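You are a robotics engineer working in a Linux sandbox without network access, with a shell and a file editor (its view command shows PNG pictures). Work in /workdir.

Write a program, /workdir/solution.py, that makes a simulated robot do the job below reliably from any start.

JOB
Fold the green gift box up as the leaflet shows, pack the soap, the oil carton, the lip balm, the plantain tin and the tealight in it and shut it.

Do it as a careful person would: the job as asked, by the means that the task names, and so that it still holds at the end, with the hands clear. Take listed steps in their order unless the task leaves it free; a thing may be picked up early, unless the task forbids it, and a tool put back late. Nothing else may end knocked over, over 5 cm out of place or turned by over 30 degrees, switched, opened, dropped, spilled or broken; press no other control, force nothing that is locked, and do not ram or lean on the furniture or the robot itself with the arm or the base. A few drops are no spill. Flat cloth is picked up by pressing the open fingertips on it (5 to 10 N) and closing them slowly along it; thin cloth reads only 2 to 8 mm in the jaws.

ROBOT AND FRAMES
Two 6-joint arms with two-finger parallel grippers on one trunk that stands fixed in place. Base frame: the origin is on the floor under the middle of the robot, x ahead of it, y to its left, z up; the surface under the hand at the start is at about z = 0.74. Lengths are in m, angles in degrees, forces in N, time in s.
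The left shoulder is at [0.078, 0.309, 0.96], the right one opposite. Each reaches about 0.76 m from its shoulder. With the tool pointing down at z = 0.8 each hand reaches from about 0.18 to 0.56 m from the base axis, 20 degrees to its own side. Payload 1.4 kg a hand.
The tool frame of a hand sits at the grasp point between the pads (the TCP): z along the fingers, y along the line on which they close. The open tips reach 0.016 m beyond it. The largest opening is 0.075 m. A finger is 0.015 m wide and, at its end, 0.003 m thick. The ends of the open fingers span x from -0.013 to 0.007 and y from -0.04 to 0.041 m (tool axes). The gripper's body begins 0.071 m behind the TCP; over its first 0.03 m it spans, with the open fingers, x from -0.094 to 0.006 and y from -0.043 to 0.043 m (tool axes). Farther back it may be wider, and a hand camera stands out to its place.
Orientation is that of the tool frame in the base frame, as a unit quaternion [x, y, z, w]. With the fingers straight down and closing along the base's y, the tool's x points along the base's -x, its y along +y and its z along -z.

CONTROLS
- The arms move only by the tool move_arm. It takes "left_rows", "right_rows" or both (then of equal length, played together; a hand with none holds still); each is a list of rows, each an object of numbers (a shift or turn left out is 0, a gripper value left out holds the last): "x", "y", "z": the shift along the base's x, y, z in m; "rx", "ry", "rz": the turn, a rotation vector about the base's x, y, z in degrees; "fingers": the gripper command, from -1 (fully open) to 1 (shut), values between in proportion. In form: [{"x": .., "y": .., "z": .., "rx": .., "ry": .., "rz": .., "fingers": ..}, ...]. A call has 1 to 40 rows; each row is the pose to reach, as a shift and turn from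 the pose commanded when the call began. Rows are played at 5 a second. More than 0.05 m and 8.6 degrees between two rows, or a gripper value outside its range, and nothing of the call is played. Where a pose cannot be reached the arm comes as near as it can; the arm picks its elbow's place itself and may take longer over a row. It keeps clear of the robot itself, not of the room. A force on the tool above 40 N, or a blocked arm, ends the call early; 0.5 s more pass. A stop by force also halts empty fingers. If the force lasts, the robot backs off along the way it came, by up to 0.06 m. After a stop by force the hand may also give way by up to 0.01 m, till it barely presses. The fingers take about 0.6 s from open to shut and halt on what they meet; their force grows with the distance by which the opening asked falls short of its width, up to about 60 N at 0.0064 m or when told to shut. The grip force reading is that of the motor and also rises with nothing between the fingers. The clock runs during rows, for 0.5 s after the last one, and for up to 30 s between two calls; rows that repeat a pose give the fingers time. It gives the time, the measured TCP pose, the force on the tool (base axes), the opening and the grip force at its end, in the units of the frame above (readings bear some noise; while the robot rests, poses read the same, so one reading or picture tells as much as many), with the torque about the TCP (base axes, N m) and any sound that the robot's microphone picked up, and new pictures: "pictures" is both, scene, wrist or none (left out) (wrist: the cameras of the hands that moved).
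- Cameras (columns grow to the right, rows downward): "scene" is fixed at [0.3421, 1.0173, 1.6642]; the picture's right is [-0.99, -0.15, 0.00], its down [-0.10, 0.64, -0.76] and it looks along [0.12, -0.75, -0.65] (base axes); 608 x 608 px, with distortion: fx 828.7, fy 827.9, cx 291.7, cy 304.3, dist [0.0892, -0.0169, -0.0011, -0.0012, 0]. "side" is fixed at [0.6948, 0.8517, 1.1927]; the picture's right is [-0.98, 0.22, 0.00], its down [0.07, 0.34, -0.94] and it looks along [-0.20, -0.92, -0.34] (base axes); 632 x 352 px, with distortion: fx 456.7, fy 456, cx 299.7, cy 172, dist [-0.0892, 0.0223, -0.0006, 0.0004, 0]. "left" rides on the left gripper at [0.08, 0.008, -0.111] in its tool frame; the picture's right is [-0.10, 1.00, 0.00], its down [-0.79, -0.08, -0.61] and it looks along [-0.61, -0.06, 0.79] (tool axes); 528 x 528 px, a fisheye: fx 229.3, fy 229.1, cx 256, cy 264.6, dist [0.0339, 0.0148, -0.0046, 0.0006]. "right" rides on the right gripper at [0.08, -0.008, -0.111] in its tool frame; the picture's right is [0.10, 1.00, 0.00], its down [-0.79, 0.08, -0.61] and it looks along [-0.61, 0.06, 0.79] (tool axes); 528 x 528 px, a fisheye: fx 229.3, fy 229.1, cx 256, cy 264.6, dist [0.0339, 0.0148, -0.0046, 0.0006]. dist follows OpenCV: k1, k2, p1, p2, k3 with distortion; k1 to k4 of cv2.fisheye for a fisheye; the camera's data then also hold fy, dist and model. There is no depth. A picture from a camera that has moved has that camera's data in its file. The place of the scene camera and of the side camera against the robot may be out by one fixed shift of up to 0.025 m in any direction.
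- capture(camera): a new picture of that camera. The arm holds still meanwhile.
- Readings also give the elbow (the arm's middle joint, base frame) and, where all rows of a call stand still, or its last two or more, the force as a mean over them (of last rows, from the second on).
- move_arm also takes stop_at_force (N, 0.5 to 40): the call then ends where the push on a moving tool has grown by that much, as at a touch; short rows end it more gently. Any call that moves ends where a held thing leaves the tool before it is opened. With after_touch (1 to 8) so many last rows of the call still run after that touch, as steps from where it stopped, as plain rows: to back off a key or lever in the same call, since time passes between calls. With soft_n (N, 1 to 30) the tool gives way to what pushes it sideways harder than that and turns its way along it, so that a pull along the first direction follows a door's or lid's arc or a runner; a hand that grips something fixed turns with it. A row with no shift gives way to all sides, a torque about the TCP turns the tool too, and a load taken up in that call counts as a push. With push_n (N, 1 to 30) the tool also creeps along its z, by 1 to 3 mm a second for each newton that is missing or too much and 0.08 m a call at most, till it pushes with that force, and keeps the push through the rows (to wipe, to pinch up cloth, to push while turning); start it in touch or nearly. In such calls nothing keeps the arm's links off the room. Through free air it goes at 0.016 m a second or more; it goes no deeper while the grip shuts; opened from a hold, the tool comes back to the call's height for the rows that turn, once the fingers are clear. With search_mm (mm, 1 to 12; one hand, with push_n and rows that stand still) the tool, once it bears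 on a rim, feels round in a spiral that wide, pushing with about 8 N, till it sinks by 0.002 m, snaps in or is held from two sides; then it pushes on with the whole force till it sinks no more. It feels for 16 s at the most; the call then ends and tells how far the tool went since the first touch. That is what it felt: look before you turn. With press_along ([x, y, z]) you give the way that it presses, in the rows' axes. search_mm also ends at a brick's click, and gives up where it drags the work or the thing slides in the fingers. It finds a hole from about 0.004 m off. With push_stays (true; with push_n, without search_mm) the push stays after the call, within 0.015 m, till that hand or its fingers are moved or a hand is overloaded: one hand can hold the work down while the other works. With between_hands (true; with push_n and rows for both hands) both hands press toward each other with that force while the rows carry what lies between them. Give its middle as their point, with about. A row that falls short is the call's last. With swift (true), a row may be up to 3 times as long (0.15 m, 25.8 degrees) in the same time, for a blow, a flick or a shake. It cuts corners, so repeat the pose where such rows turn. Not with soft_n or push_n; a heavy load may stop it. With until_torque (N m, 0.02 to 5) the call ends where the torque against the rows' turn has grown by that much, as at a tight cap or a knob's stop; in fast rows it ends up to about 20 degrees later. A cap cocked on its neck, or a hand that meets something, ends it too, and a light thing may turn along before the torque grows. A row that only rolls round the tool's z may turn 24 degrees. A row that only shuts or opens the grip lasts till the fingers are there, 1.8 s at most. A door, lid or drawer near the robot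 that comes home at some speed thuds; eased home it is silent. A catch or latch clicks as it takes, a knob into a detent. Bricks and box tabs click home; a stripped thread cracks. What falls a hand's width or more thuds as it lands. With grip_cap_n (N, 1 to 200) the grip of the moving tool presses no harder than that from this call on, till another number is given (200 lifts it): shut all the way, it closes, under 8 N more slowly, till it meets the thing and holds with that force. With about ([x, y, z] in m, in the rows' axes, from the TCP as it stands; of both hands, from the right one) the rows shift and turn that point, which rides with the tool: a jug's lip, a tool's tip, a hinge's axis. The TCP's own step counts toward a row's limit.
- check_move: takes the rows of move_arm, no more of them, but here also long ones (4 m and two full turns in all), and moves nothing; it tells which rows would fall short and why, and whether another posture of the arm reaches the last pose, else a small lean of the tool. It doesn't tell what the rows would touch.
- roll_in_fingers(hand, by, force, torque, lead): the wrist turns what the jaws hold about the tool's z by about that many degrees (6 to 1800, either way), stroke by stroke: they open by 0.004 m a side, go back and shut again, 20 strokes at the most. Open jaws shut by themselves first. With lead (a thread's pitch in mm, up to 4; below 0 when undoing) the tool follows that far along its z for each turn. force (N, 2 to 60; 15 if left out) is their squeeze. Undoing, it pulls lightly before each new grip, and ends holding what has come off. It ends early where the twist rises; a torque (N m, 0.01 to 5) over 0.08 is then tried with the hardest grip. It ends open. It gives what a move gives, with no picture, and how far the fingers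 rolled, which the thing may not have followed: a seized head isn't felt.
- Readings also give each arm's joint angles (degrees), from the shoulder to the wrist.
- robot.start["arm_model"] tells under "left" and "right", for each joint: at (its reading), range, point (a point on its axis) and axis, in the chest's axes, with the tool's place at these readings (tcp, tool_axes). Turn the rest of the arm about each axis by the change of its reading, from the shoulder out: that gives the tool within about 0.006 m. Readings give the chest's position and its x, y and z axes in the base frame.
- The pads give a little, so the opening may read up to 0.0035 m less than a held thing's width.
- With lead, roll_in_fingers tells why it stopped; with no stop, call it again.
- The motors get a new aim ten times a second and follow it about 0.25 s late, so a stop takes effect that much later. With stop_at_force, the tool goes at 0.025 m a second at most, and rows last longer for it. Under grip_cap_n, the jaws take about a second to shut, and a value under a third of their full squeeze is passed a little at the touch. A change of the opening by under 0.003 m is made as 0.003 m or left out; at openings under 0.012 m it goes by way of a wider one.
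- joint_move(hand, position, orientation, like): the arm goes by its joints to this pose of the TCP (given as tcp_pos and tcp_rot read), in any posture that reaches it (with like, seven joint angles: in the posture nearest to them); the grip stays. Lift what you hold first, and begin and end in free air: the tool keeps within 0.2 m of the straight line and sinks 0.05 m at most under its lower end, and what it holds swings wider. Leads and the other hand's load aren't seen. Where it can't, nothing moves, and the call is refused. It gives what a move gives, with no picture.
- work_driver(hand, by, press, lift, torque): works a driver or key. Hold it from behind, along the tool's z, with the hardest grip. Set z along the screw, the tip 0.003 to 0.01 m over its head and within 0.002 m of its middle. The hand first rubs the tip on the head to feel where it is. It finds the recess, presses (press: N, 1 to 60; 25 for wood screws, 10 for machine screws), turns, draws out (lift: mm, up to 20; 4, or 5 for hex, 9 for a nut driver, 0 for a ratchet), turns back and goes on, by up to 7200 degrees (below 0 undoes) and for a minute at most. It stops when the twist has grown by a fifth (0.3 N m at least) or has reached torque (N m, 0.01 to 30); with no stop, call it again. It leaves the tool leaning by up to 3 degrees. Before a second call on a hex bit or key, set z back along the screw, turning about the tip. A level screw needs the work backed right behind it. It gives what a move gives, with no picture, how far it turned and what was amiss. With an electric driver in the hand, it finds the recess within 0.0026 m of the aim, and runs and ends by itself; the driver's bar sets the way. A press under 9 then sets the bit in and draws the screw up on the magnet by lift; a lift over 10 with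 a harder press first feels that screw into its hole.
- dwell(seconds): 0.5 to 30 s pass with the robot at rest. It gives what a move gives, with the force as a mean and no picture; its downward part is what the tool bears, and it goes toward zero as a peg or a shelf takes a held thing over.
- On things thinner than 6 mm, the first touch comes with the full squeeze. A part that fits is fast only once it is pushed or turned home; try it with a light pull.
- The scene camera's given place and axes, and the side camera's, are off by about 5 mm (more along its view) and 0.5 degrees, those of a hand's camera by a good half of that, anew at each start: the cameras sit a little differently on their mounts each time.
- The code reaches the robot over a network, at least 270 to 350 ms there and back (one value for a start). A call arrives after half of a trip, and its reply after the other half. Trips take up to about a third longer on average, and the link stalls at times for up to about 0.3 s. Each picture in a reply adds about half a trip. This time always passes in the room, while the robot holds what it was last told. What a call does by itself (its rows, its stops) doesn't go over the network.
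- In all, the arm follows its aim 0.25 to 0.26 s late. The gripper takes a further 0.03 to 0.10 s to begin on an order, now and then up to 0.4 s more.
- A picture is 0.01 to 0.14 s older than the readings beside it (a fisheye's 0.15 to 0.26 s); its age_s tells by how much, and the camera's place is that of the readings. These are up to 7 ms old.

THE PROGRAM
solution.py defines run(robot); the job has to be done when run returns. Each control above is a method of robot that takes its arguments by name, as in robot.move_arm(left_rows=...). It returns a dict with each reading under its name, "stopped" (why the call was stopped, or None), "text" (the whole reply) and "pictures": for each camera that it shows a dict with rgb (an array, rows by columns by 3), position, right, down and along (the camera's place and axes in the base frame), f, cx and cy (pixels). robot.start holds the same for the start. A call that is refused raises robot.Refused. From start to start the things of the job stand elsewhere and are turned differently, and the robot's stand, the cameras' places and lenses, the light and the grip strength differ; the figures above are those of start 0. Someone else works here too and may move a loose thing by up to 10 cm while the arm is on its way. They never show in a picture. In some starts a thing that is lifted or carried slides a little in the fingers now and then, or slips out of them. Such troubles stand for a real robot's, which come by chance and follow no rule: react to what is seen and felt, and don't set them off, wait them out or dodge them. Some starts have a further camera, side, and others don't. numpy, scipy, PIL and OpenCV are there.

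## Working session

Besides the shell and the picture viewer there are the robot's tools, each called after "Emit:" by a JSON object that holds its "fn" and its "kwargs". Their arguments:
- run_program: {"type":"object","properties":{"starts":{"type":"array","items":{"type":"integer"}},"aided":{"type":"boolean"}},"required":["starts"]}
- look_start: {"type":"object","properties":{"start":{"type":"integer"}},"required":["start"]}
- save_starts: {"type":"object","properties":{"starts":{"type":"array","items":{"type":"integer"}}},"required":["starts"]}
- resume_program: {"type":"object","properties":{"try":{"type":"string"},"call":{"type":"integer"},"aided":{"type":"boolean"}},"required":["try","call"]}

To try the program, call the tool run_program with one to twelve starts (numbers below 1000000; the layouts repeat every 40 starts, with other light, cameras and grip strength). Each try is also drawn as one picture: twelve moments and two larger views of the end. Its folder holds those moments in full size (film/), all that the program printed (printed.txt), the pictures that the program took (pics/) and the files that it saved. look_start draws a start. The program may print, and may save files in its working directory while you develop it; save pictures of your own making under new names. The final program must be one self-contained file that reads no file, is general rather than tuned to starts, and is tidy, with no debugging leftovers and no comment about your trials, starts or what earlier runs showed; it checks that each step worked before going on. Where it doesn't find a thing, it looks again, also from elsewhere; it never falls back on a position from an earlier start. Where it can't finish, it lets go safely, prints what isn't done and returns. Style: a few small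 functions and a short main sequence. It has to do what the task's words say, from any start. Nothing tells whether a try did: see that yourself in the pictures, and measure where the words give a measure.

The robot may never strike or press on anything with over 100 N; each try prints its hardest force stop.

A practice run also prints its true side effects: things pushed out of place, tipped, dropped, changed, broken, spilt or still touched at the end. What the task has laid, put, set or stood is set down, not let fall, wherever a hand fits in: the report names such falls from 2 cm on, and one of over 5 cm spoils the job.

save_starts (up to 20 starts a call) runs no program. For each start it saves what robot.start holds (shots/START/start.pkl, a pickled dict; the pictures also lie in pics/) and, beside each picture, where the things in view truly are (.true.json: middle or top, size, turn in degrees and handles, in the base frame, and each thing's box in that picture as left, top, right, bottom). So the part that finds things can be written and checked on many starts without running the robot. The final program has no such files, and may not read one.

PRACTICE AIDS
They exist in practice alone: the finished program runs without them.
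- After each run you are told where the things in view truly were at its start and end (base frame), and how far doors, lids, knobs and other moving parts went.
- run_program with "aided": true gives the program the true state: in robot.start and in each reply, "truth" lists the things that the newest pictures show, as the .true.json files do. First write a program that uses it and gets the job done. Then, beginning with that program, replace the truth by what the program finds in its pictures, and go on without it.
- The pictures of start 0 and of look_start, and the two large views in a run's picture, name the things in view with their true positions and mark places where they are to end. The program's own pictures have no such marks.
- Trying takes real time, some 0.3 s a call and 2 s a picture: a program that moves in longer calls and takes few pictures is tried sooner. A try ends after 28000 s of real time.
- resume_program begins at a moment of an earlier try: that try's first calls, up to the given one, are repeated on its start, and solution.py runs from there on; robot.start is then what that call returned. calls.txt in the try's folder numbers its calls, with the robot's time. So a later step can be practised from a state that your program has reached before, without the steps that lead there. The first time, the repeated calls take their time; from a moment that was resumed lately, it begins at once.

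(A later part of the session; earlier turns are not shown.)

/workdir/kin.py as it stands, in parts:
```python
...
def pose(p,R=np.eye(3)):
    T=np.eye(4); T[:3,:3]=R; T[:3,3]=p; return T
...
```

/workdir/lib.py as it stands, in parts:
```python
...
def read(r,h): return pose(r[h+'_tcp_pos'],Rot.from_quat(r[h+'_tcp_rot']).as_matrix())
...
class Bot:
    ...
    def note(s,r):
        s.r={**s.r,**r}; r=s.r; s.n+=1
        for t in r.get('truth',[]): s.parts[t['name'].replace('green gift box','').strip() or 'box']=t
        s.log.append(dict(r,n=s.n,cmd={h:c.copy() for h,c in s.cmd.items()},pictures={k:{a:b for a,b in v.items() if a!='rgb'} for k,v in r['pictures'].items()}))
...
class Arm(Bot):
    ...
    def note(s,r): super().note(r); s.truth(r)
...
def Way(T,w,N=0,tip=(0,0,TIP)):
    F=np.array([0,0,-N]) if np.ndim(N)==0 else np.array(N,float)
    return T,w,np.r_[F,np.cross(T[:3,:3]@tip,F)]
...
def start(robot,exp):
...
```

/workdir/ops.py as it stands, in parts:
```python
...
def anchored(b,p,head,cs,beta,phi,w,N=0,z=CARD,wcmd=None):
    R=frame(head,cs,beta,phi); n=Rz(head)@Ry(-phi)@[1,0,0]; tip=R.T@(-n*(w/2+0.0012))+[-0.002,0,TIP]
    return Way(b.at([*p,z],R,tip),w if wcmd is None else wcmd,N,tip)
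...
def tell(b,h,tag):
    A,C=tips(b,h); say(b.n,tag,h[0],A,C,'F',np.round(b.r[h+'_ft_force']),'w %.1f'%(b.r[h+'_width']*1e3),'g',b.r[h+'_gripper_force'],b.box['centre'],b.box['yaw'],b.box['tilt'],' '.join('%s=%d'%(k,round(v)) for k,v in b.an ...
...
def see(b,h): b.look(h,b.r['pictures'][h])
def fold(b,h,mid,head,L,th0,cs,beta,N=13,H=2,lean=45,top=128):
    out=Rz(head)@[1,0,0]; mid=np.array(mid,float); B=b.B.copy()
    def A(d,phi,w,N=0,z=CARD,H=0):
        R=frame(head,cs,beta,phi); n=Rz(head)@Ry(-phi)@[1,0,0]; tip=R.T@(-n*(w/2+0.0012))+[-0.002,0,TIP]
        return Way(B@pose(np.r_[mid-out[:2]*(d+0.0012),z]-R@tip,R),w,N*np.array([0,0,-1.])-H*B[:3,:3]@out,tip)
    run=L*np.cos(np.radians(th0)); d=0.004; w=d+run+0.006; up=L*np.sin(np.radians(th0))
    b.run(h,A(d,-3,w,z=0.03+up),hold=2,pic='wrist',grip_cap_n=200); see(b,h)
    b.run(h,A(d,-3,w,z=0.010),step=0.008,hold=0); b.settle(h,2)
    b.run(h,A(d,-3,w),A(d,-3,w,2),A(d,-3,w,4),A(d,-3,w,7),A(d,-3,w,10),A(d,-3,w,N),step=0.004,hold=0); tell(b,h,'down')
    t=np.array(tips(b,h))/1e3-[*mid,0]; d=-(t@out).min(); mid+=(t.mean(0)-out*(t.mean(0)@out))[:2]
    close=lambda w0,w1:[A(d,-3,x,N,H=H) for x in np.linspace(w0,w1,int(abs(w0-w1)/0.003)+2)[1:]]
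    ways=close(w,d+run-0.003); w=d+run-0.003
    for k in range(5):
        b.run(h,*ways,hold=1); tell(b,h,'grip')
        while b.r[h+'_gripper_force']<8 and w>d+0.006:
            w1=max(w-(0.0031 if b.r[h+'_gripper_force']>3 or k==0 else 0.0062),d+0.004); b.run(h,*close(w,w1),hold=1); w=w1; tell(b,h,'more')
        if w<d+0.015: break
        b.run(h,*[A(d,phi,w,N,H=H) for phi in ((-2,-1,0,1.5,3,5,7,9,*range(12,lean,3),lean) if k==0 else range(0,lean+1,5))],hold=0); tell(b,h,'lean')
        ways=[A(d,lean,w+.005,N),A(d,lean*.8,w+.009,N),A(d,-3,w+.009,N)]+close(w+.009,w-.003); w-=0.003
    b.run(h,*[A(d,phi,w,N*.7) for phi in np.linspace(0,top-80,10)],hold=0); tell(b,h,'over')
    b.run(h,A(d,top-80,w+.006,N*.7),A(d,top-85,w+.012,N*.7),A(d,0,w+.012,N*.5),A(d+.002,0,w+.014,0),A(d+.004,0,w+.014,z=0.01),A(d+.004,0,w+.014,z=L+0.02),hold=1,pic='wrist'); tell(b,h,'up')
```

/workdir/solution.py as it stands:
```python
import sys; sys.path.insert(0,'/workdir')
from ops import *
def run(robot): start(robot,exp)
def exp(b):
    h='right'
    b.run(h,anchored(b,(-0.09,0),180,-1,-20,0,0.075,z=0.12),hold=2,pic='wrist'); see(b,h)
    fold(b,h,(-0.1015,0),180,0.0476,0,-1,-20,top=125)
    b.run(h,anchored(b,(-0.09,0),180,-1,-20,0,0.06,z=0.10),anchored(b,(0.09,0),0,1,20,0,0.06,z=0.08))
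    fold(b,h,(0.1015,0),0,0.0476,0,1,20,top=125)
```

```bash
cd /workdir; sed -n '/^21 up/,$p' runs/025_start36/log.txt | head -9 | cut -c1-170; ls runs/025_start36/*.png; ls -l --time-style=full-iso runs/025_*/log.pkl runs/025_*/solution.py runs/025_*/look001*| awk '{print $7,$9}'
```

```text
21 up r [-119.7   -3.3   71.2] [-99.7  -2.5  71.2] F [-1.  0. -3.] w 20.0 g 0.0 [0.4, -0.104, 0.742] 158.0 0 side-=67
look right [-0.7  1.  -1.5  2.5 -0.2  3.8] 143 224
 settle right [-3.9 -3.8 -1.9]
 settle right [-1.6  0.1 -2.6]
27 down r [98.3 -2.   2.2] [154.8  -2.2  -0.8] F [ 2.  2. 19.] w 56.6 g 0.0 [0.4, -0.104, 0.742] 158.0 0 side-=67
28 grip r [97.   0.2  3.3] [145.7   0.4   1.1] F [ 8. -1. 12.] w 48.8 g 7.7 [0.401, -0.104, 0.741] 158.0 0 side-=67
29 more r [99.3  0.3  3.5] [145.4   0.4   1.8] F [ 7. -0. 11.] w 46.2 g 7.5 [0.401, -0.104, 0.741] 158.0 0 side-=67 side+=1
30 more r [101.8   0.3   3.3] [145.    0.3   2. ] F [ 6. -1. 11.] w 43.2 g 7.7 [0.401, -0.104, 0.741] 158.0 0 side-=67 side+=2
31 more r [105.3   1.    3.6] [144.9   0.9   2.9] F [ 8. -1. 12.] w 39.6 g 8.9 [0.401, -0.104, 0.741] 158.0 0 side-=67 side+=2
runs/025_start36/film.png
runs/025_start36/look001_right.png
runs/025_start36/look002_right.png
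runs/025_start36/look023_right.png
06:12:40.459826342 runs/025_start24/log.pkl
06:11:17.092986744 runs/025_start24/look001_right.png
06:11:09.721677049 runs/025_start24/solution.py
06:13:58.486773821 runs/025_start36/log.pkl
06:11:15.876986744 runs/025_start36/look001_right.png
06:11:07.808909224 runs/025_start36/solution.py
06:11:21.137942191 runs/025_start76/log.pkl
06:11:18.232986744 runs/025_start76/look001_right.png
06:11:11.450825879 runs/025_start76/solution.py
```

View /workdir/runs/025_start36/look023_right.png

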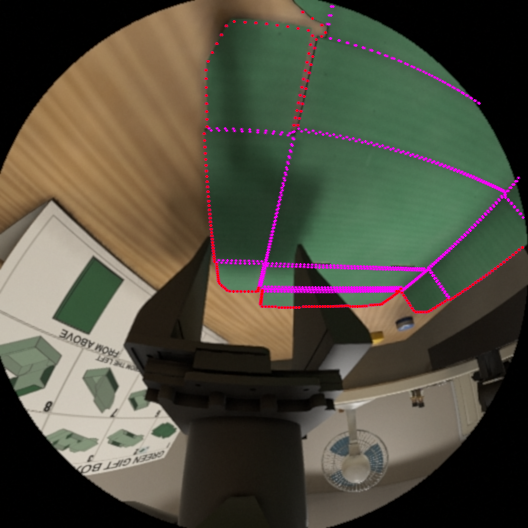

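```bash
cd /workdir; python3 - <<'EOF'
s=open('ops.py').read()
s=s.replace("lean=45,top=128):","lean=45,top=128,wait=0):").replace("N=13,H=2","N=15,H=2")
s=s.replace("""        while b.r[h+'_gripper_force']<8 and w>d+0.006:
            w1=max(w-(0.0031 if b.r[h+'_gripper_force']>3 or k==0 else 0.0062),d+0.004); b.run(h,*close(w,w1),hold=1); w=w1; tell(b,h,'more')
""","""        while b.r[h+'_gripper_force']<6 and w>d+0.006:
            g=b.r[h+'_gripper_force']; w1=max(w-(0.0031 if k==0 or w>d+L*.75 else 0.0093),d+0.004); b.run(h,*close(w,w1),hold=1); w=w1; tell(b,h,'more')
""")
s=s.replace("tell(b,h,'over')\n","tell(b,h,'over')\n    if wait: b.note(b.robot.dwell(seconds=wait)); tell(b,h,'wait')\n")
s=s.replace("A(d+.002,0,w+.014,0),A(d+.004,0,w+.014,z=0.01),A(d+.004,0,w+.014,z=L+0.02)","A(d,0,w+.026,N*.5),A(d+.002,0,w+.028,0),A(d+.004,0,w+.03,z=0.01),A(d+.004,0,w+.03,z=L+0.02)")
s+='''
import os
START=int(os.getcwd().split('start')[-1]) if 'start' in os.getcwd() else 0
def park(b,h):
    g=1 if h=='left' else -1
    b.run(h,Way(pose([0.28,g*0.47,0.98],Rz(g*30)@D),0.075),step=0.045,turn=8,hold=0)
'''
open('ops.py','w').write(s)
EOF
cat > solution.py <<'EOF'
import sys; sys.path.insert(0,'/workdir')
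from ops import *
def run(robot): start(robot,exp)
def exp(b):
    h='right'; park(b,'left'); top,wait={24:(125,20),64:(140,0),104:(125,4)}[START]
    b.run(h,anchored(b,(-0.09,0),180,-1,-20,0,0.075,z=0.12),hold=2,pic='wrist'); see(b,h)
    fold(b,h,(-0.1015,0),180,0.0476,0,-1,-20,top=top,wait=wait)
    b.note(b.robot.dwell(seconds=5)); tell(b,h,'later')
    b.run(h,anchored(b,(-0.09,0),180,-1,-20,0,0.06,z=0.10),anchored(b,(0.09,0),0,1,20,0,0.06,z=0.08))
    fold(b,h,(0.1015,0),0,0.0476,0,1,20,top=top,wait=wait)
EOF
cat > last.sh <<'EOF'
cd /workdir; n=$(ls -d runs/* | tail -1 | cut -c6-8); for d in runs/${n}_*; do echo "== $d"; grep -Ev "${1:-settle|more}" $d/log.txt | sed 's/  */ /g; s/\[ /[/g; s/ \]/]/g' | cut -c1-${2:-200}; done; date
```

```text
bash: warning: here-document at line 120 delimited by end-of-file (wanted `EOF')
```

Emit:
{"fn": "run_program", "kwargs": {"starts": [24,64,104], "aided": true}}

```text
start 24: the program ran to its end; ended at 7 s after 2 calls; force stops 0; side effects: none; picture: runs/026_start24/film.png
truly, at the start (base frame, m): green gift box middle [0.398, -0.106, 0.741], turned 156.0 degrees; soap middle [0.339, 0.307, 0.75], turned -7.0 degrees; green gift box inside top [0.397, -0.107, 0.743], turned 156.0 degrees; oil carton middle [0.38, -0.518, 0.751], turned 153.0 degrees; lip balm middle [0.389, -0.411, 0.751], turned -65.0 degrees; plantain tin middle [0.345, 0.199, 0.749], turned 168.0 degrees; tealight middle [0.458, 0.235, 0.748], turned -103.0 degrees; green gift box lid middle [0.325, -0.267, 0.741], turned to -0.0 degrees (shut 90.0, open 0.0); green gift box back wall middle [0.361, -0.189, 0.741], turned to -0.0 degrees (shut 90.0, open 0.0); green gift box left lid wing middle [0.429, -0.317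, 0.741], turned to 0.0 degrees (shut 90.0, open 0.0); green gift box lid flap middle [0.292, -0.342, 0.741], turned to 0.0 degrees (shut 90.0, open 0.0); green gift box right front ear middle [0.321, 0.03, 0.741], turned to -0.0 degrees (shut 90.0, open 0.0); green gift box left back ear middle [0.476, -0.24, 0.741], turned to 0.0 degrees (shut 90.0, open 0.0); green gift box right lid wing middle [0.219, -0.222, 0.741], turned to 0.0 degrees (shut 90.0, open 0.0); green gift box right back ear middle [0.246, -0.137, 0.741], turned to 0.0 degrees (shut 90.0, open 0.0); green gift box right side middle [0.283, -0.054, 0.741], turned to 0.0 degrees (shut 90.0, open 0.0)
truly, at the end (base frame, m): green gift box middle [0.398, -0.106, 0.741], turned 156.0 degrees; soap middle [0.339, 0.307, 0.75], turned -7.0 degrees; green gift box inside top [0.397, -0.107, 0.743], turned 156.0 degrees; oil carton middle [0.38, -0.518, 0.751], turned 153.0 degrees; lip balm middle [0.389, -0.411, 0.751], turned -65.0 degrees; plantain tin middle [0.345, 0.199, 0.749], turned 168.0 degrees; tealight middle [0.458, 0.235, 0.748], turned -103.0 degrees; green gift box right side middle [0.283, -0.054, 0.741], turned to 0.0 degrees (shut 90.0, open 0.0); green gift box right back ear middle [0.246, -0.137, 0.741], turned to 0.0 degrees (shut 90.0, open 0.0); green gift box right front ear middle [0.321, 0.03, 0.741], turned to -0.0 degrees (shut 90.0, open 0.0); green gift box back wall middle [0.361, -0.189, 0.741], turned to -0.0 degrees (shut 90.0, open 0.0); green gift box front wall middle [0.436, -0.022, 0.741], turned to -0.0 degrees (shut 90.0, open 0.0); green gift box right lid wing middle [0.219, -0.222, 0.741], turned to 0.0 degrees (shut 90.0, open 0.0); green gift box wall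 top middle [0.447, 0.003, 0.741], turned to -0.0 degrees (shut 90.0, open 0.0); lid middle [0.13, 0.66, 0.974], turned -140.0 degrees; green gift box inner wall middle [0.458, 0.028, 0.741], turned to -0.0 degrees (shut 90.0, open 0.0)
truly, parts that move: green gift box lid turns from 90 (shut) to 0 (open) degrees: -0 at the start, -0 to -0 on the way, -0 at the end; green gift box back wall turns from 90 (shut) to 0 (open) degrees: -0 at the start, -0 to -0 on the way, -0 at the end; green gift box left lid wing turns from 90 (shut) to 0 (open) degrees: 0 at the start, 0 to 0 on the way, 0 at the end; green gift box lid flap turns from 90 (shut) to 0 (open) degrees: 0 at the start, 0 to 0 on the way, 0 at the end; green gift box right front ear turns from 90 (shut) to 0 (open) degrees: -0 at the start, -0 to -0 on the way, -0 at the end; green gift box left back ear turns from 90 (shut) to 0 (open) degrees: 0 at the start, 0 to 0 on the way, 0 at the end; green gift box right lid wing turns from 90 (shut) to 0 (open) degrees: 0 at the start, 0 to 0 on the way, 0 at the end; green gift box right back ear turns from 90 (shut) to 0 (open) degrees: 0 at the start, 0 to 0 on the way, 0 at the end

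start 64: the program ran to its end; ended at 3 s after 1 calls; force stops 0; side effects: none; picture: runs/026_start64/film.png
truly, at the start (base frame, m): green gift box middle [0.398, -0.106, 0.741], turned 156.0 degrees; soap middle [0.34, 0.307, 0.75], turned -7.0 degrees; green gift box inside top [0.397, -0.107, 0.743], turned 156.0 degrees; oil carton middle [0.379, -0.518, 0.751], turned 153.0 degrees; lip balm middle [0.389, -0.411, 0.751], turned -65.0 degrees; plantain tin middle [0.345, 0.198, 0.749], turned 168.0 degrees; tealight middle [0.458, 0.235, 0.748], turned -103.0 degrees; green gift box right front ear middle [0.321, 0.03, 0.741], turned to -0.0 degrees (shut 90.0, open 0.0); green gift box right side middle [0.283, -0.054, 0.741], turned to 0.0 degrees (shut 90.0, open 0.0); green gift box inner wall middle [0.458, 0.028, 0.741], turned to -0.0 degrees (shut 90.0, open 0.0); green gift box wall top middle [0.447, 0.003, 0.741], turned to -0.0 degrees (shut 90.0, open 0.0); green gift box front wall middle [0.436, -0.023, 0.741], turned to -0.0 degrees (shut 90.0, open 0.0); green gift box lid middle [0.325, -0.267, 0.741], turned to -0.0 degrees (shut 90.0, open 0.0); green gift box back wall middle [0.36, -0.189, 0.741], turned to -0.0 degrees (shut 90.0, open 0.0); green gift box right lid wing middle [0.219, -0.223, 0.741], turned to 0.0 degrees (shut 90.0, open 0.0); green gift box lid flap middle [0.291, -0.342, 0.741], turned to 0.0 degrees (shut 90.0, open 0.0)
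truly, at the end (base frame, m): green gift box middle [0.398, -0.106, 0.741], turned 156.0 degrees; soap middle [0.34, 0.307, 0.75], turned -7.0 degrees; green gift box inside top [0.397, -0.107, 0.743], turned 156.0 degrees; oil carton middle [0.379, -0.518, 0.751], turned 153.0 degrees; lip balm middle [0.389, -0.411, 0.751], turned -65.0 degrees; plantain tin middle [0.345, 0.198, 0.749], turned 168.0 degrees; tealight middle [0.458, 0.235, 0.748], turned -103.0 degrees; lid middle [0.13, 0.66, 0.974], turned -140.0 degrees; lavender oil bottle middle [0.13, 0.66, 0.94], turned -140.0 degrees; green gift box lid middle [0.325, -0.267, 0.741], turned to -0.0 degrees (shut 90.0, open 0.0); green gift box back wall middle [0.36, -0.189, 0.741], turned to -0.0 degrees (shut 90.0, open 0.0); desk fan middle [0.391, 0.725, 1.099], turned -176.0 degrees; green gift box right lid wing middle [0.219, -0.223, 0.741], turned to 0.0 degrees (shut 90.0, open 0.0); green gift box lid flap middle [0.291, -0.342, 0.741], turned to 0.0 degrees (shut 90.0, open 0.0); green gift box right back ear middle [0.246, -0.137, 0.741], turned to 0.0 degrees (shut 90.0, open 0.0); lid middle [0.13, 0.73, 0.974], turned 180.0 degrees
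truly, parts that move: green gift box right front ear turns from 90 (shut) to 0 (open) degrees: -0 at the start, -0 to -0 on the way, -0 at the end; green gift box right side turns from 90 (shut) to 0 (open) degrees: 0 at the start, 0 to 0 on the way, 0 at the end; green gift box inner wall turns from 90 (shut) to 0 (open) degrees: -0 at the start, -0 to -0 on the way, -0 at the end; green gift box wall top turns from 90 (shut) to 0 (open) degrees: -0 at the start, -0 to -0 on the way, -0 at the end; green gift box front wall turns from 90 (shut) to 0 (open) degrees: -0 at the start, -0 to -0 on the way, -0 at the end; green gift box lid turns from 90 (shut) to 0 (open) degrees: -0 at the start, -0 to -0 on the way, -0 at the end; green gift box back wall turns from 90 (shut) to 0 (open) degrees: -0 at the start, -0 to -0 on the way, -0 at the end; green gift box right lid wing turns from 90 (shut) to 0 (open) degrees: 0 at the start, 0 to 0 on the way, 0 at the end

start 104: the program ran to its end; ended at 3 s after 1 calls; force stops 0; side effects: none; picture: runs/026_start104/film.png
truly, at the start (base frame, m): green gift box middle [0.398, -0.106, 0.741], turned 156.0 degrees; soap middle [0.34, 0.307, 0.75], turned -7.0 degrees; green gift box inside top [0.397, -0.107, 0.743], turned 156.0 degrees; oil carton middle [0.379, -0.518, 0.751], turned 153.0 degrees; lip balm middle [0.389, -0.411, 0.751], turned -65.0 degrees; plantain tin middle [0.345, 0.198, 0.749], turned 168.0 degrees; tealight middle [0.458, 0.235, 0.748], turned -103.0 degrees; green gift box right front ear middle [0.321, 0.03, 0.741], turned to -0.0 degrees (shut 90.0, open 0.0); green gift box right side middle [0.283, -0.054, 0.741], turned to 0.0 degrees (shut 90.0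, open 0.0); green gift box inner wall middle [0.458, 0.028, 0.741], turned to -0.0 degrees (shut 90.0, open 0.0); green gift box wall top middle [0.447, 0.003, 0.741], turned to -0.0 degrees (shut 90.0, open 0.0); green gift box front wall middle [0.436, -0.023, 0.741], turned to -0.0 degrees (shut 90.0, open 0.0); green gift box lid middle [0.325, -0.267, 0.741], turned to -0.0 degrees (shut 90.0, open 0.0); green gift box back wall middle [0.36, -0.189, 0.741], turned to -0.0 degrees (shut 90.0, open 0.0); green gift box right lid wing middle [0.219, -0.223, 0.741], turned to 0.0 degrees (shut 90.0, open 0.0); green gift box right back ear middle [0.246, -0.137, 0.741], turned to 0.0 degrees (shut 90.0, open 0.0)
truly, at the end (base frame, m): green gift box middle [0.398, -0.106, 0.741], turned 156.0 degrees; soap middle [0.34, 0.307, 0.75], turned -7.0 degrees; green gift box inside top [0.397, -0.107, 0.743], turned 156.0 degrees; oil carton middle [0.379, -0.518, 0.751], turned 153.0 degrees; lip balm middle [0.389, -0.411, 0.751], turned -65.0 degrees; plantain tin middle [0.345, 0.198, 0.749], turned 168.0 degrees; tealight middle [0.458, 0.235, 0.748], turned -103.0 degrees; lid middle [0.13, 0.66, 0.974], turned -140.0 degrees; lavender oil bottle middle [0.13, 0.66, 0.94], turned -140.0 degrees; green gift box lid middle [0.325, -0.267, 0.741], turned to -0.0 degrees (shut 90.0, open 0.0); green gift box back wall middle [0.36, -0.189, 0.741], turned to -0.0 degrees (shut 90.0, open 0.0); green gift box right lid wing middle [0.219, -0.223, 0.741], turned to 0.0 degrees (shut 90.0, open 0.0); desk fan middle [0.391, 0.725, 1.099], turned -176.0 degrees; green gift box right back ear middle [0.246, -0.137, 0.741], turned to 0.0 degrees (shut 90.0, open 0.0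); green gift box lid flap middle [0.291, -0.342, 0.741], turned to 0.0 degrees (shut 90.0, open 0.0); green gift box left lid wing middle [0.429, -0.317, 0.741], turned to 0.0 degrees (shut 90.0, open 0.0)
truly, parts that move: green gift box right front ear turns from 90 (shut) to 0 (open) degrees: -0 at the start, -0 to -0 on the way, -0 at the end; green gift box right side turns from 90 (shut) to 0 (open) degrees: 0 at the start, 0 to 0 on the way, 0 at the end; green gift box inner wall turns from 90 (shut) to 0 (open) degrees: -0 at the start, -0 to -0 on the way, -0 at the end; green gift box wall top turns from 90 (shut) to 0 (open) degrees: -0 at the start, -0 to -0 on the way, -0 at the end; green gift box front wall turns from 90 (shut) to 0 (open) degrees: -0 at the start, -0 to -0 on the way, -0 at the end; green gift box lid turns from 90 (shut) to 0 (open) degrees: -0 at the start, -0 to -0 on the way, -0 at the end; green gift box back wall turns from 90 (shut) to 0 (open) degrees: -0 at the start, -0 to -0 on the way, -0 at the end; green gift box right lid wing turns from 90 (shut) to 0 (open) degrees: 0 at the start, 0 to 0 on the way, 0 at the end
```

```bash
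cd /workdir; cat last.sh | tail -2; bash last.sh 'settle|more|look|down'
```

```text
cd /workdir; n=$(ls -d runs/* | tail -1 | cut -c6-8); for d in runs/${n}_*; do echo "== $d"; grep -Ev "${1:-settle|more}" $d/log.txt | sed 's/  */ /g; s/\[ /[/g; s/ \]/]/g' | cut -c1-${2:-200}; done; date
== runs/026_start104
^^^^^^^^^^^^^^^^^^^
 File "/workdir/lib.py", line 33, in play
 s.note(s.robot.move_arm(**args,pictures=pic if k+40>=n else 'none',**kw))
 ~~~~~~^^^^^^^^^^^^^^^^^^^^^^^^^^^^^^^^^^^^^^^^^^^^^^^^^^^^^^^^^^^^^^^^^^^
 File "/workdir/lib.py", line 74, in note
 def note(s,r): super().note(r); s.truth(r)
 ~~~~~~~^^^
 File "/workdir/lib.py", line 72, in truth
 if n in TRUE: s.ang[TRUE[n]]=t['now']
 ~^^^^^^^
KeyError: 'now'

== runs/026_start24
^^^^^^^^^^^^^^^^^^^
 File "/workdir/lib.py", line 33, in play
 s.note(s.robot.move_arm(**args,pictures=pic if k+40>=n else 'none',**kw))
 ~~~~~~^^^^^^^^^^^^^^^^^^^^^^^^^^^^^^^^^^^^^^^^^^^^^^^^^^^^^^^^^^^^^^^^^^^
 File "/workdir/lib.py", line 74, in note
 def note(s,r): super().note(r); s.truth(r)
 ~~~~~~~^^^
 File "/workdir/lib.py", line 72, in truth
 if n in TRUE: s.ang[TRUE[n]]=t['now']
 ~^^^^^^^
KeyError: 'now'

== runs/026_start64
^^^^^^^^^^^^^^^^^^^
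 File "/workdir/lib.py", line 33, in play
 s.note(s.robot.move_arm(**args,pictures=pic if k+40>=n else 'none',**kw))
 ~~~~~~^^^^^^^^^^^^^^^^^^^^^^^^^^^^^^^^^^^^^^^^^^^^^^^^^^^^^^^^^^^^^^^^^^^
 File "/workdir/lib.py", line 74, in note
 def note(s,r): super().note(r); s.truth(r)
 ~~~~~~~^^^
 File "/workdir/lib.py", line 72, in truth
 if n in TRUE: s.ang[TRUE[n]]=t['now']
 ~^^^^^^^
KeyError: 'now'

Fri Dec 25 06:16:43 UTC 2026
```

```bash
cd /workdir; sed -i "s/            if n in TRUE: s.ang/            if n in TRUE and 'now' in t: s.ang/" lib.py; grep -n "in TRUE" lib.py
```

```text
72:            if n in TRUE and 'now' in t: s.ang[TRUE[n]]=t['now']
```

Emit:
{"fn": "run_program", "kwargs": {"starts": [24,64], "aided": true}}

```text
start 24: the program ran to its end; ended at 142 s after 41 calls; force stops 0; side effects: none; picture: runs/027_start24/film.png
truly, at the start (base frame, m): green gift box middle [0.398, -0.106, 0.741], turned 156.0 degrees; soap middle [0.339, 0.307, 0.75], turned -7.0 degrees; green gift box inside top [0.397, -0.107, 0.743], turned 156.0 degrees; oil carton middle [0.38, -0.518, 0.751], turned 153.0 degrees; lip balm middle [0.389, -0.411, 0.751], turned -65.0 degrees; plantain tin middle [0.345, 0.199, 0.749], turned 168.0 degrees; tealight middle [0.458, 0.235, 0.748], turned -103.0 degrees; green gift box lid middle [0.325, -0.267, 0.741], turned to -0.0 degrees (shut 90.0, open 0.0); green gift box back wall middle [0.361, -0.189, 0.741], turned to -0.0 degrees (shut 90.0, open 0.0); green gift box left lid wing middle [0.429, -0.317, 0.741], turned to 0.0 degrees (shut 90.0, open 0.0); green gift box lid flap middle [0.292, -0.342, 0.741], turned to 0.0 degrees (shut 90.0, open 0.0); green gift box right front ear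 middle [0.321, 0.03, 0.741], turned to -0.0 degrees (shut 90.0, open 0.0); green gift box left back ear middle [0.476, -0.24, 0.741], turned to 0.0 degrees (shut 90.0, open 0.0); green gift box right lid wing middle [0.219, -0.222, 0.741], turned to 0.0 degrees (shut 90.0, open 0.0); green gift box right back ear middle [0.246, -0.137, 0.741], turned to 0.0 degrees (shut 90.0, open 0.0); green gift box right side middle [0.283, -0.054, 0.741], turned to 0.0 degrees (shut 90.0, open 0.0)
truly, at the end (base frame, m): green gift box middle [0.393, -0.106, 0.741], turned 157.0 degrees; soap middle [0.339, 0.307, 0.75], turned -7.0 degrees; green gift box inside top [0.392, -0.107, 0.743], turned 157.0 degrees; oil carton middle [0.38, -0.518, 0.751], turned 153.0 degrees; lip balm middle [0.389, -0.411, 0.751], turned -65.0 degrees; plantain tin middle [0.345, 0.199, 0.749], turned 168.0 degrees; tealight middle [0.458, 0.235, 0.748], turned -103.0 degrees; green gift box left side middle [0.509, -0.156, 0.742], turned to 0.0 degrees (shut 90.0, open 0.0); green gift box left back ear middle [0.473, -0.239, 0.742], turned to 0.3 degrees (shut 90.0, open 0.0); green gift box left front ear middle [0.545, -0.071, 0.742], turned to 0.3 degrees (shut 90.0, open 0.0); green gift box back wall middle [0.357, -0.19, 0.741], turned to 0.0 degrees (shut 90.0, open 0.0); green gift box front wall middle [0.429, -0.022, 0.742], turned to 0.1 degrees (shut 90.0, open 0.0); green gift box left lid wing middle [0.427, -0.317, 0.742], turned to 0.0 degrees (shut 90.0, open 0.0); green gift box wall top middle [0.44, 0.004, 0.742], turned to -0.0 degrees (shut 90.0, open 0.0); green gift box inner wall middle [0.451, 0.029, 0.742], turned to -0.0 degrees (shut 90.0, open 0.0); green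 gift box lid middle [0.323, -0.269, 0.742], turned to -0.0 degrees (shut 90.0, open 0.0)
truly, parts that move: green gift box lid turns from 90 (shut) to 0 (open) degrees: -0 at the start, -0.1 to -0 on the way, -0 at the end; green gift box back wall turns from 90 (shut) to 0 (open) degrees: -0 at the start, -0 to 0.2 on the way, 0 at the end; green gift box left lid wing turns from 90 (shut) to 0 (open) degrees: 0 at the start, 0 to 0 on the way, 0 at the end; green gift box lid flap turns from 90 (shut) to 0 (open) degrees: 0 at the start, 0 to 0 on the way, 0 at the end; green gift box right front ear turns from 90 (shut) to 0 (open) degrees: -0 at the start, -0 to 0.1 on the way, 0.1 at the end; green gift box left back ear turns from 90 (shut) to 0 (open) degrees: 0 at the start, 0 to 0.3 on the way, 0.3 at the end; green gift box right lid wing turns from 90 (shut) to 0 (open) degrees: 0 at the start, 0 to 0 on the way, 0 at the end; green gift box right back ear turns from 90 (shut) to 0 (open) degrees: 0 at the start, 0 to 0.2 on the way, 0.1 at the end

start 64: the program ran to its end; ended at 124 s after 44 calls; force stops 0; side effects: none; picture: runs/027_start64/film.png
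truly, at the start (base frame, m): green gift box middle [0.398, -0.106, 0.741], turned 156.0 degrees; soap middle [0.34, 0.307, 0.75], turned -7.0 degrees; green gift box inside top [0.397, -0.107, 0.743], turned 156.0 degrees; oil carton middle [0.379, -0.518, 0.751], turned 153.0 degrees; lip balm middle [0.389, -0.411, 0.751], turned -65.0 degrees; plantain tin middle [0.345, 0.198, 0.749], turned 168.0 degrees; tealight middle [0.458, 0.235, 0.748], turned -103.0 degrees; green gift box right front ear middle [0.321, 0.03, 0.741], turned to -0.0 degrees (shut 90.0, open 0.0); green gift box right side middle [0.283, -0.054, 0.741], turned to 0.0 degrees (shut 90.0, open 0.0); green gift box inner wall middle [0.458, 0.028, 0.741], turned to -0.0 degrees (shut 90.0, open 0.0); green gift box wall top middle [0.447, 0.003, 0.741], turned to -0.0 degrees (shut 90.0, open 0.0); green gift box front wall middle [0.436, -0.023, 0.741], turned to -0.0 degrees (shut 90.0, open 0.0); green gift box lid middle [0.325, -0.267, 0.741], turned to -0.0 degrees (shut 90.0, open 0.0); green gift box back wall middle [0.36, -0.189, 0.741], turned to -0.0 degrees (shut 90.0, open 0.0); green gift box right lid wing middle [0.219, -0.223, 0.741], turned to 0.0 degrees (shut 90.0, open 0.0); green gift box lid flap middle [0.291, -0.342, 0.741], turned to 0.0 degrees (shut 90.0, open 0.0)
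truly, at the end (base frame, m): green gift box middle [0.396, -0.117, 0.742], turned 154.0 degrees; soap middle [0.34, 0.307, 0.75], turned -7.0 degrees; green gift box inside top [0.395, -0.118, 0.743], turned 154.0 degrees; oil carton middle [0.379, -0.518, 0.751], turned 153.0 degrees; lip balm middle [0.389, -0.411, 0.751], turned -65.0 degrees; plantain tin middle [0.345, 0.198, 0.749], turned 168.0 degrees; tealight middle [0.458, 0.235, 0.748], turned -103.0 degrees; green gift box left side middle [0.495, -0.165, 0.765], turned to 69.5 degrees (shut 90.0, open 0.0); green gift box left back ear middle [0.455, -0.247, 0.764], turned to -0.1 degrees (shut 90.0, open 0.0); green gift box left front ear middle [0.536, -0.082, 0.764], turned to -0.1 degrees (shut 90.0, open 0.0); green gift box back wall middle [0.356, -0.199, 0.742], turned to -0.0 degrees (shut 90.0, open 0.0); green gift box front wall middle [0.436, -0.035, 0.742], turned to 0.1 degrees (shut 90.0, open 0.0); green gift box wall top middle [0.449, -0.01, 0.742], turned to -0.1 degrees (shut 90.0, open 0.0); green gift box left lid wing middle [0.42, -0.329, 0.742], turned to 0.0 degrees (shut 90.0, open 0.0); green gift box inner wall middle [0.461, 0.015, 0.742], turned to -0.1 degrees (shut 90.0, open 0.0); green gift box lid middle [0.318, -0.276, 0.742], turned to -0.0 degrees (shut 90.0, open 0.0)
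truly, parts that move: green gift box right front ear turns from 90 (shut) to 0 (open) degrees: -0 at the start, -0.4 to -0 on the way, -0.4 at the end; green gift box right side turns from 90 (shut) to 0 (open) degrees: 0 at the start, 0 to 132.1 on the way, 70.1 at the end; green gift box inner wall turns from 90 (shut) to 0 (open) degrees: -0 at the start, -0.1 to -0 on the way, -0.1 at the end; green gift box wall top turns from 90 (shut) to 0 (open) degrees: -0 at the start, -0.1 to -0 on the way, -0.1 at the end; green gift box front wall turns from 90 (shut) to 0 (open) degrees: -0 at the start, -0 to 0.5 on the way, 0.1 at the end; green gift box lid turns from 90 (shut) to 0 (open) degrees: -0 at the start, -0.1 to -0 on the way, -0 at the end; green gift box back wall turns from 90 (shut) to 0 (open) degrees: -0 at the start, -0 to 0.2 on the way, -0 at the end; green gift box right lid wing turns from 90 (shut) to 0 (open) degrees: 0 at the start, 0 to 0 on the way, 0 at the end
```

```bash
cd /workdir; bash last.sh 'settle|more|look|down'
```

```text
== runs/027_start24
8 grip r [-147.8 -3.2 2.2] [-99.8 -2.5 4.] F [-8. -3. 21.] w 48.0 g 11.2 [0.396, -0.105, 0.741] 155.0 0 
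9 lean r [-130. -2.4 38.] [-97.3 -1.8 5.3] F [-6. 3. 15.] w 46.3 g 0.1 [0.396, -0.105, 0.741] 155.0 0 side-=48
10 grip r [-145.2 -2.4 3.3] [-100.6 -1.3 4.8] F [-8. -2. 16.] w 44.6 g 10.9 [0.396, -0.105, 0.741] 155.0 0 side-=20
STOP 11 stopped in row 9 (right hand): the held thing left the tool;
12 lean r [-128.5 -2.5 35.5] [-97.6 -2.2 5.3] F [-4. 4. 16.] w 43.2 g 2.3 [0.396, -0.105, 0.741] 155.0 0 side-=68
STOP 13 stopped in row 16 (right hand): the held thing left the tool
14 grip r [-138.2 -1.5 2.9] [-99.7 -0.5 4.8] F [-8. -2. 17.] w 38.6 g 1.4 [0.395, -0.104, 0.741] 155.0 0 side-=35
20 over r [-101.2 1. 10.] [-96.4 1.1 5.3] F [-5. 6. 16.] w 6.7 g 14.6 [0.396, -0.106, 0.741] 156.0 0 side-=125
21 wait r [-98.5 0.7 9.3] [-94.7 0.8 5.4] F [-1. 2. 13.] w 5.5 g 0.0 [0.394, -0.107, 0.741] 156.0 0 side-=130
22 up r [-128.2 4.6 69.6] [-92.2 4.7 69.6] F [-0. 0. -3.] w 36.0 g 0.1 [0.395, -0.107, 0.741] 156.0 0 side-=76
23 later r [-128.4 3.1 70.] [-92.4 3.2 69.9] F [-2. 1. -4.] w 36.0 g 0.1 [0.395, -0.107, 0.741] 156.0 0 side-=76
30 grip r [95.8 -0.8 3.4] [145.5 -0.9 1.2] F [2. -1. 14.] w 49.7 g 4.0 [0.395, -0.107, 0.741] 156.0 0 side-=76
33 lean r [94.6 -0.9 1.4] [124.3 -1.4 32.5] F [-4. -2. 20.] w 43.0 g 0.1 [0.395, -0.107, 0.741] 156.0 0 side-=76
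34 grip r [102.8 0.3 3.7] [143.4 0.2 3.3] F [5. -0. 14.] w 40.6 g 1.8 [0.397, -0.107, 0.741] 156.0 0 side-=76
39 over r [103.2 -1.8 3.8] [108.9 -2.1 9.6] F [4. -2. 9.] w 8.2 g 0.1 [0.395, -0.106, 0.741] 157.0 0 side-=76
40 wait r [104. -1.2 4.2] [109.6 -1.5 10.2] F [2. -2. 9.] w 8.2 g 0.1 [0.394, -0.106, 0.741] 157.0 0 side-=76
41 up r [99.6 -1.4 70.] [139. -2. 70.9] F [2. -1. -2.] w 39.4 g 0.1 [0.393, -0.106, 0.741] 157.0 0 side-=76
== runs/027_start64
8 grip r [-148. -1.7 1.2] [-99.5 -1.6 3.] F [-7. -2. 19.] w 48.5 g 12.5 [0.396, -0.105, 0.741] 156.0 0 
9 lean r [-129.8 -1.8 36.3] [-96.7 -1.8 3.5] F [-6. 3. 15.] w 46.6 g 2.1 [0.396, -0.105, 0.741] 156.0 0 side-=49
10 grip r [-144.3 -2. 2.2] [-100. -1.6 3.7] F [-6. 0. 16.] w 44.4 g 13.2 [0.395, -0.104, 0.741] 156.0 0 side-=20
STOP 11 stopped in row 7 (right hand): the held thing left the tool;
12 lean r [-128.5 -2.1 35.6] [-98. -2.5 4.8] F [-5. 4. 15.] w 43.3 g 3.1 [0.396, -0.105, 0.741] 156.0 0 side-=60
13 grip r [-140.7 -2. 1.4] [-99.2 -1.6 3.3] F [-9. -3. 20.] w 41.5 g 6.3 [0.394, -0.105, 0.741] 156.0 0 side-=28
STOP 14 stopped in row 9 (right hand): the held thing left the tool;
15 lean r [-127.1 -2.8 29.8] [-97.3 -2.3 3.3] F [-3. 3. 17.] w 39.8 g 0.2 [0.401, -0.111, 0.741] 154.0 0 side-=74
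16 grip r [-137.2 -4.9 1.2] [-99.4 -3.9 3.5] F [-7. -4. 19.] w 37.9 g 5.9 [0.395, -0.108, 0.741] 154.0 0 side-=36
STOP 17 stopped in row 5 (right hand): the held thing left the tool;
22 over r [-102.3 -3.7 13.1] [-96.8 -3.5 4.8] F [-9. 2. 16.] w 9.9 g 36.7 [0.4, -0.11, 0.741] 157.0 0 side-=132
23 up r [-129.9 10.3 67.] [-94. 10.9 67.4] F [-0. -1. -4.] w 35.9 g 0.1 [0.394, -0.116, 0.741] 155.0 0 side-=70
24 later r [-130.8 8.4 67.2] [-94.9 9.1 67.4] F [-1. 0. -4.] w 35.9 g 0.1 [0.394, -0.116, 0.741] 155.0 0 side-=70
31 grip r [96.3 2. 2.6] [145. 3. 0.8] F [4. -1. 12.] w 48.8 g 9.6 [0.396, -0.117, 0.741] 154.0 0 side-=70 side+=1
32 lean r [92.3 1.6 1.5] [125.4 2.1 35.4] F [-5. -3. 22.] w 47.3 g 0.0 [0.395, -0.116, 0.741] 154.0 0 side-=70 side+=50
33 grip r [96.7 3.2 2.6] [143.7 4.2 1.7] F [7. 0. 13.] w 47.1 g 0.1 [0.4, -0.117, 0.741] 154.0 0 side-=70 side+=20
35 lean r [92. 4.7 2.7] [121.5 4. 33.7] F [0. -2. 17.] w 42.8 g 5.5 [0.4, -0.117, 0.741] 154.0 0 side-=70 side+=70
36 grip r [97.4 5.8 3.] [138.2 6.7 2.6] F [7. 0. 13.] w 40.8 g 12.0 [0.401, -0.117, 0.741] 154.0 0 side-=70 side+=32
STOP 37 stopped in row 8 (right hand): the held thing left the tool;
38 lean r [90.7 7.2 2.2] [118.3 6.8 29.6] F [2. -3. 16.] w 38.9 g 0.3 [0.4, -0.117, 0.741] 154.0 0 side-=70 side+=80
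39 grip r [95.8 10.7 2.8] [132.9 11.7 1.6] F [4. -0. 11.] w 37.1 g 0.1 [0.401, -0.117, 0.741] 154.0 0 side-=70 side+=40
43 over r [89.6 9.7 2.3] [95.5 9.5 11.8] F [5. -1. 14.] w 11.2 g 21.2 [0.399, -0.117, 0.741] 154.0 0 side-=70 side+=134
44 up r [88.2 4.3 69.] [126.6 5.5 68.1] F [-1. 1. -3.] w 38.4 g 0.1 [0.396, -0.117, 0.742] 154.0 0 side-=70 side+=70
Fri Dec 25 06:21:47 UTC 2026
```

```bash
cd /workdir; sed -n '/^23 later/,/^34 grip/p' runs/027_start24/log.txt | sed 's/  */ /g' | cut -c1-150; cat runs/00[5-9]*/log.txt runs/010*/log.txt 2>/dev/null | grep -i "ear" | sed 's/  */ /g' | cut -c1-200 | tail -22; grep -l "ear" runs/00*/solution.py runs/01[0-3]*/solution.py
```

```text
23 later r [-128.4 3.1 70. ] [-92.4 3.2 69.9] F [-2. 1. -4.] w 36.0 g 0.1 [0.395, -0.107, 0.741] 156.0 0 side-=76
look right [-0.2 -0.6 1.1 -0.5 -0.5 2.9] 150 227
 settle right [-2.3 -3.2 -2.4]
 settle right [-0.3 -0.7 -1.7]
29 down r [96.4 -1.8 2.5] [153.5 -2. -0.4] F [-1. 1. 20.] w 57.1 g 0.1 [0.395, -0.107, 0.741] 156.0 0 side-=76
30 grip r [95.8 -0.8 3.4] [145.5 -0.9 1.2] F [ 2. -1. 14.] w 49.7 g 4.0 [0.395, -0.107, 0.741] 156.0 0 side-=76
31 more r [97.8 -0.7 3.6] [145.1 -0.9 1.8] F [ 6. -1. 14.] w 47.3 g 4.2 [0.395, -0.107, 0.741] 156.0 0 side-=76 side+=1
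32 more r [99.6 -0.7 3.5] [144.7 -0.9 2.4] F [ 6. -1. 13.] w 45.1 g 7.0 [0.395, -0.107, 0.741] 156.0 0 side-=76 side+=2
33 lean r [94.6 -0.9 1.4] [124.3 -1.4 32.5] F [-4. -2. 20.] w 43.0 g 0.1 [0.395, -0.107, 0.741] 156.0 0 side-=76
34 grip r [102.8 0.3 3.7] [143.4 0.2 3.3] F [ 5. -0. 14.] w 40.6 g 1.8 [0.397, -0.107, 0.741] 156.0 0 side-=76
9 lift l tip [-118.4 122.8 11. ] F [ 2.1 7.8 -3.3] w 0.0751 box [0.489, 0.032, 0.741] 172.0 0 {'fear-': 8.3}
10 lift l tip [-118.4 120.5 21.6] F [ 1.9 7.9 -3.1] w 0.0751 box [0.489, 0.032, 0.741] 172.0 0 {'fear-': 18.5}
12 away l tip [-122.2 147.1 18.5] F [ 4.5 -2.4 -2.5] w 0.0751 box [0.489, 0.032, 0.741] 172.0 0 {'fear-': 4.5}
16 down l tip [-124.8 126.2 -1.7] F [1.7 1.3 5.6] w 0.0748 box [0.49, 0.033, 0.741] 172.0 0 {'fear-': 4.5}
17 push l tip [-124.2 125.8 0.4] F [-1.7 10.2 9.5] w 0.0751 box [0.49, 0.033, 0.741] 172.0 0 {'fear-': 4.5}
18 lift l tip [-122.6 122.4 4.8] F [ 1.1 7.8 -4.1] w 0.0751 box [0.49, 0.033, 0.741] 172.0 0 {'fear-': 5.7}
19 lift l tip [-122.8 109.3 17.6] F [ 0.6 3.5 -2.9] w 0.0751 box [0.49, 0.033, 0.741] 172.0 0 {'fear-': 31.2}
21 away l tip [-122.4 145.8 19.2] F [-7. -0.2 2.4] w 0.0751 box [0.49, 0.033, 0.741] 172.0 0 {'fear-': 17.3}
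23 to60 l tip [-127.1 91.2 34.6] F [ 7.3 1. -3.5] w 0.0 box [0.49, 0.033, 0.741] 172.0 0 {'fear-': 60.9}
24 back l tip [-125.9 109. 8.5] F [-8. -1.2 4. ] w 0.0 box [0.49, 0.034, 0.741] 172.0 0 {'fear-': 34.1}
25 to90 l tip [-126.5 68.2 42.8] F [ 6.9 1.9 -2.3] w 0.0 box [0.49, 0.034, 0.741] 172.0 0 {'fear-': 93.0}
26 back l tip [-126.6 98.6 29.3] F [-7.1 -1.6 3. ] w 0.0 box [0.491, 0.034, 0.741] 172.0 0 {'fear-': 53.3}
27 to90 l tip [-127.5 68.7 43.9] F [ 7.8 1.7 -2.7] w 0.0 box [0.491, 0.034, 0.741] 172.0 0 {'fear-': 92.3}
28 back l tip [-126.7 98.4 28.9] F [-6.9 -1.6 3.5] w 0.0 box [0.491, 0.034, 0.741] 172.0 0 {'fear-': 53.5}
29 to110 l tip [-127.5 52.7 42.1] F [ 6.8 0.7 -2.6] w 0.0 box [0.491, 0.034, 0.741] 172.0 0 {'fear-': 112.8}
30 back l tip [-125.8 85.6 41.1] F [-8.1 -1.1 2.2] w 0.0 box [0.491, 0.034, 0.741] 172.0 0 {'fear-': 75.2}
31 to130 l tip [-129.2 38.3 35.5] F [-0.4 2.1 4.2] w 0.0 box [0.491, 0.034, 0.741] 172.0 0 {'fear-': 130.8}
32 back l tip [-126.2 70.9 44.8] F [-6.3 -1.3 1.8] w 0.0 box [0.491, 0.035, 0.741] 172.0 0 {'fear-': 92.4}
33 to150 l tip [-127.1 27.3 25.9] F [1.5 1.9 3.8] w 0.0 box [0.491, 0.035, 0.741] 172.0 0 {'fear-': 147.9}
34 back l tip [-125.4 55.8 43.9] F [-1.7 -1.2 -4.6] w 0.0 box [0.491, 0.035, 0.741] 172.0 0 {'fear-': 111.4}
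35 dwell l tip [-122.8 56.3 45.8] F [ 0.4 0. -4.2] w 0.0 box [0.491, 0.035, 0.741] 172.0 0 {'fear-': 110.1}
runs/009_start3/solution.py
```

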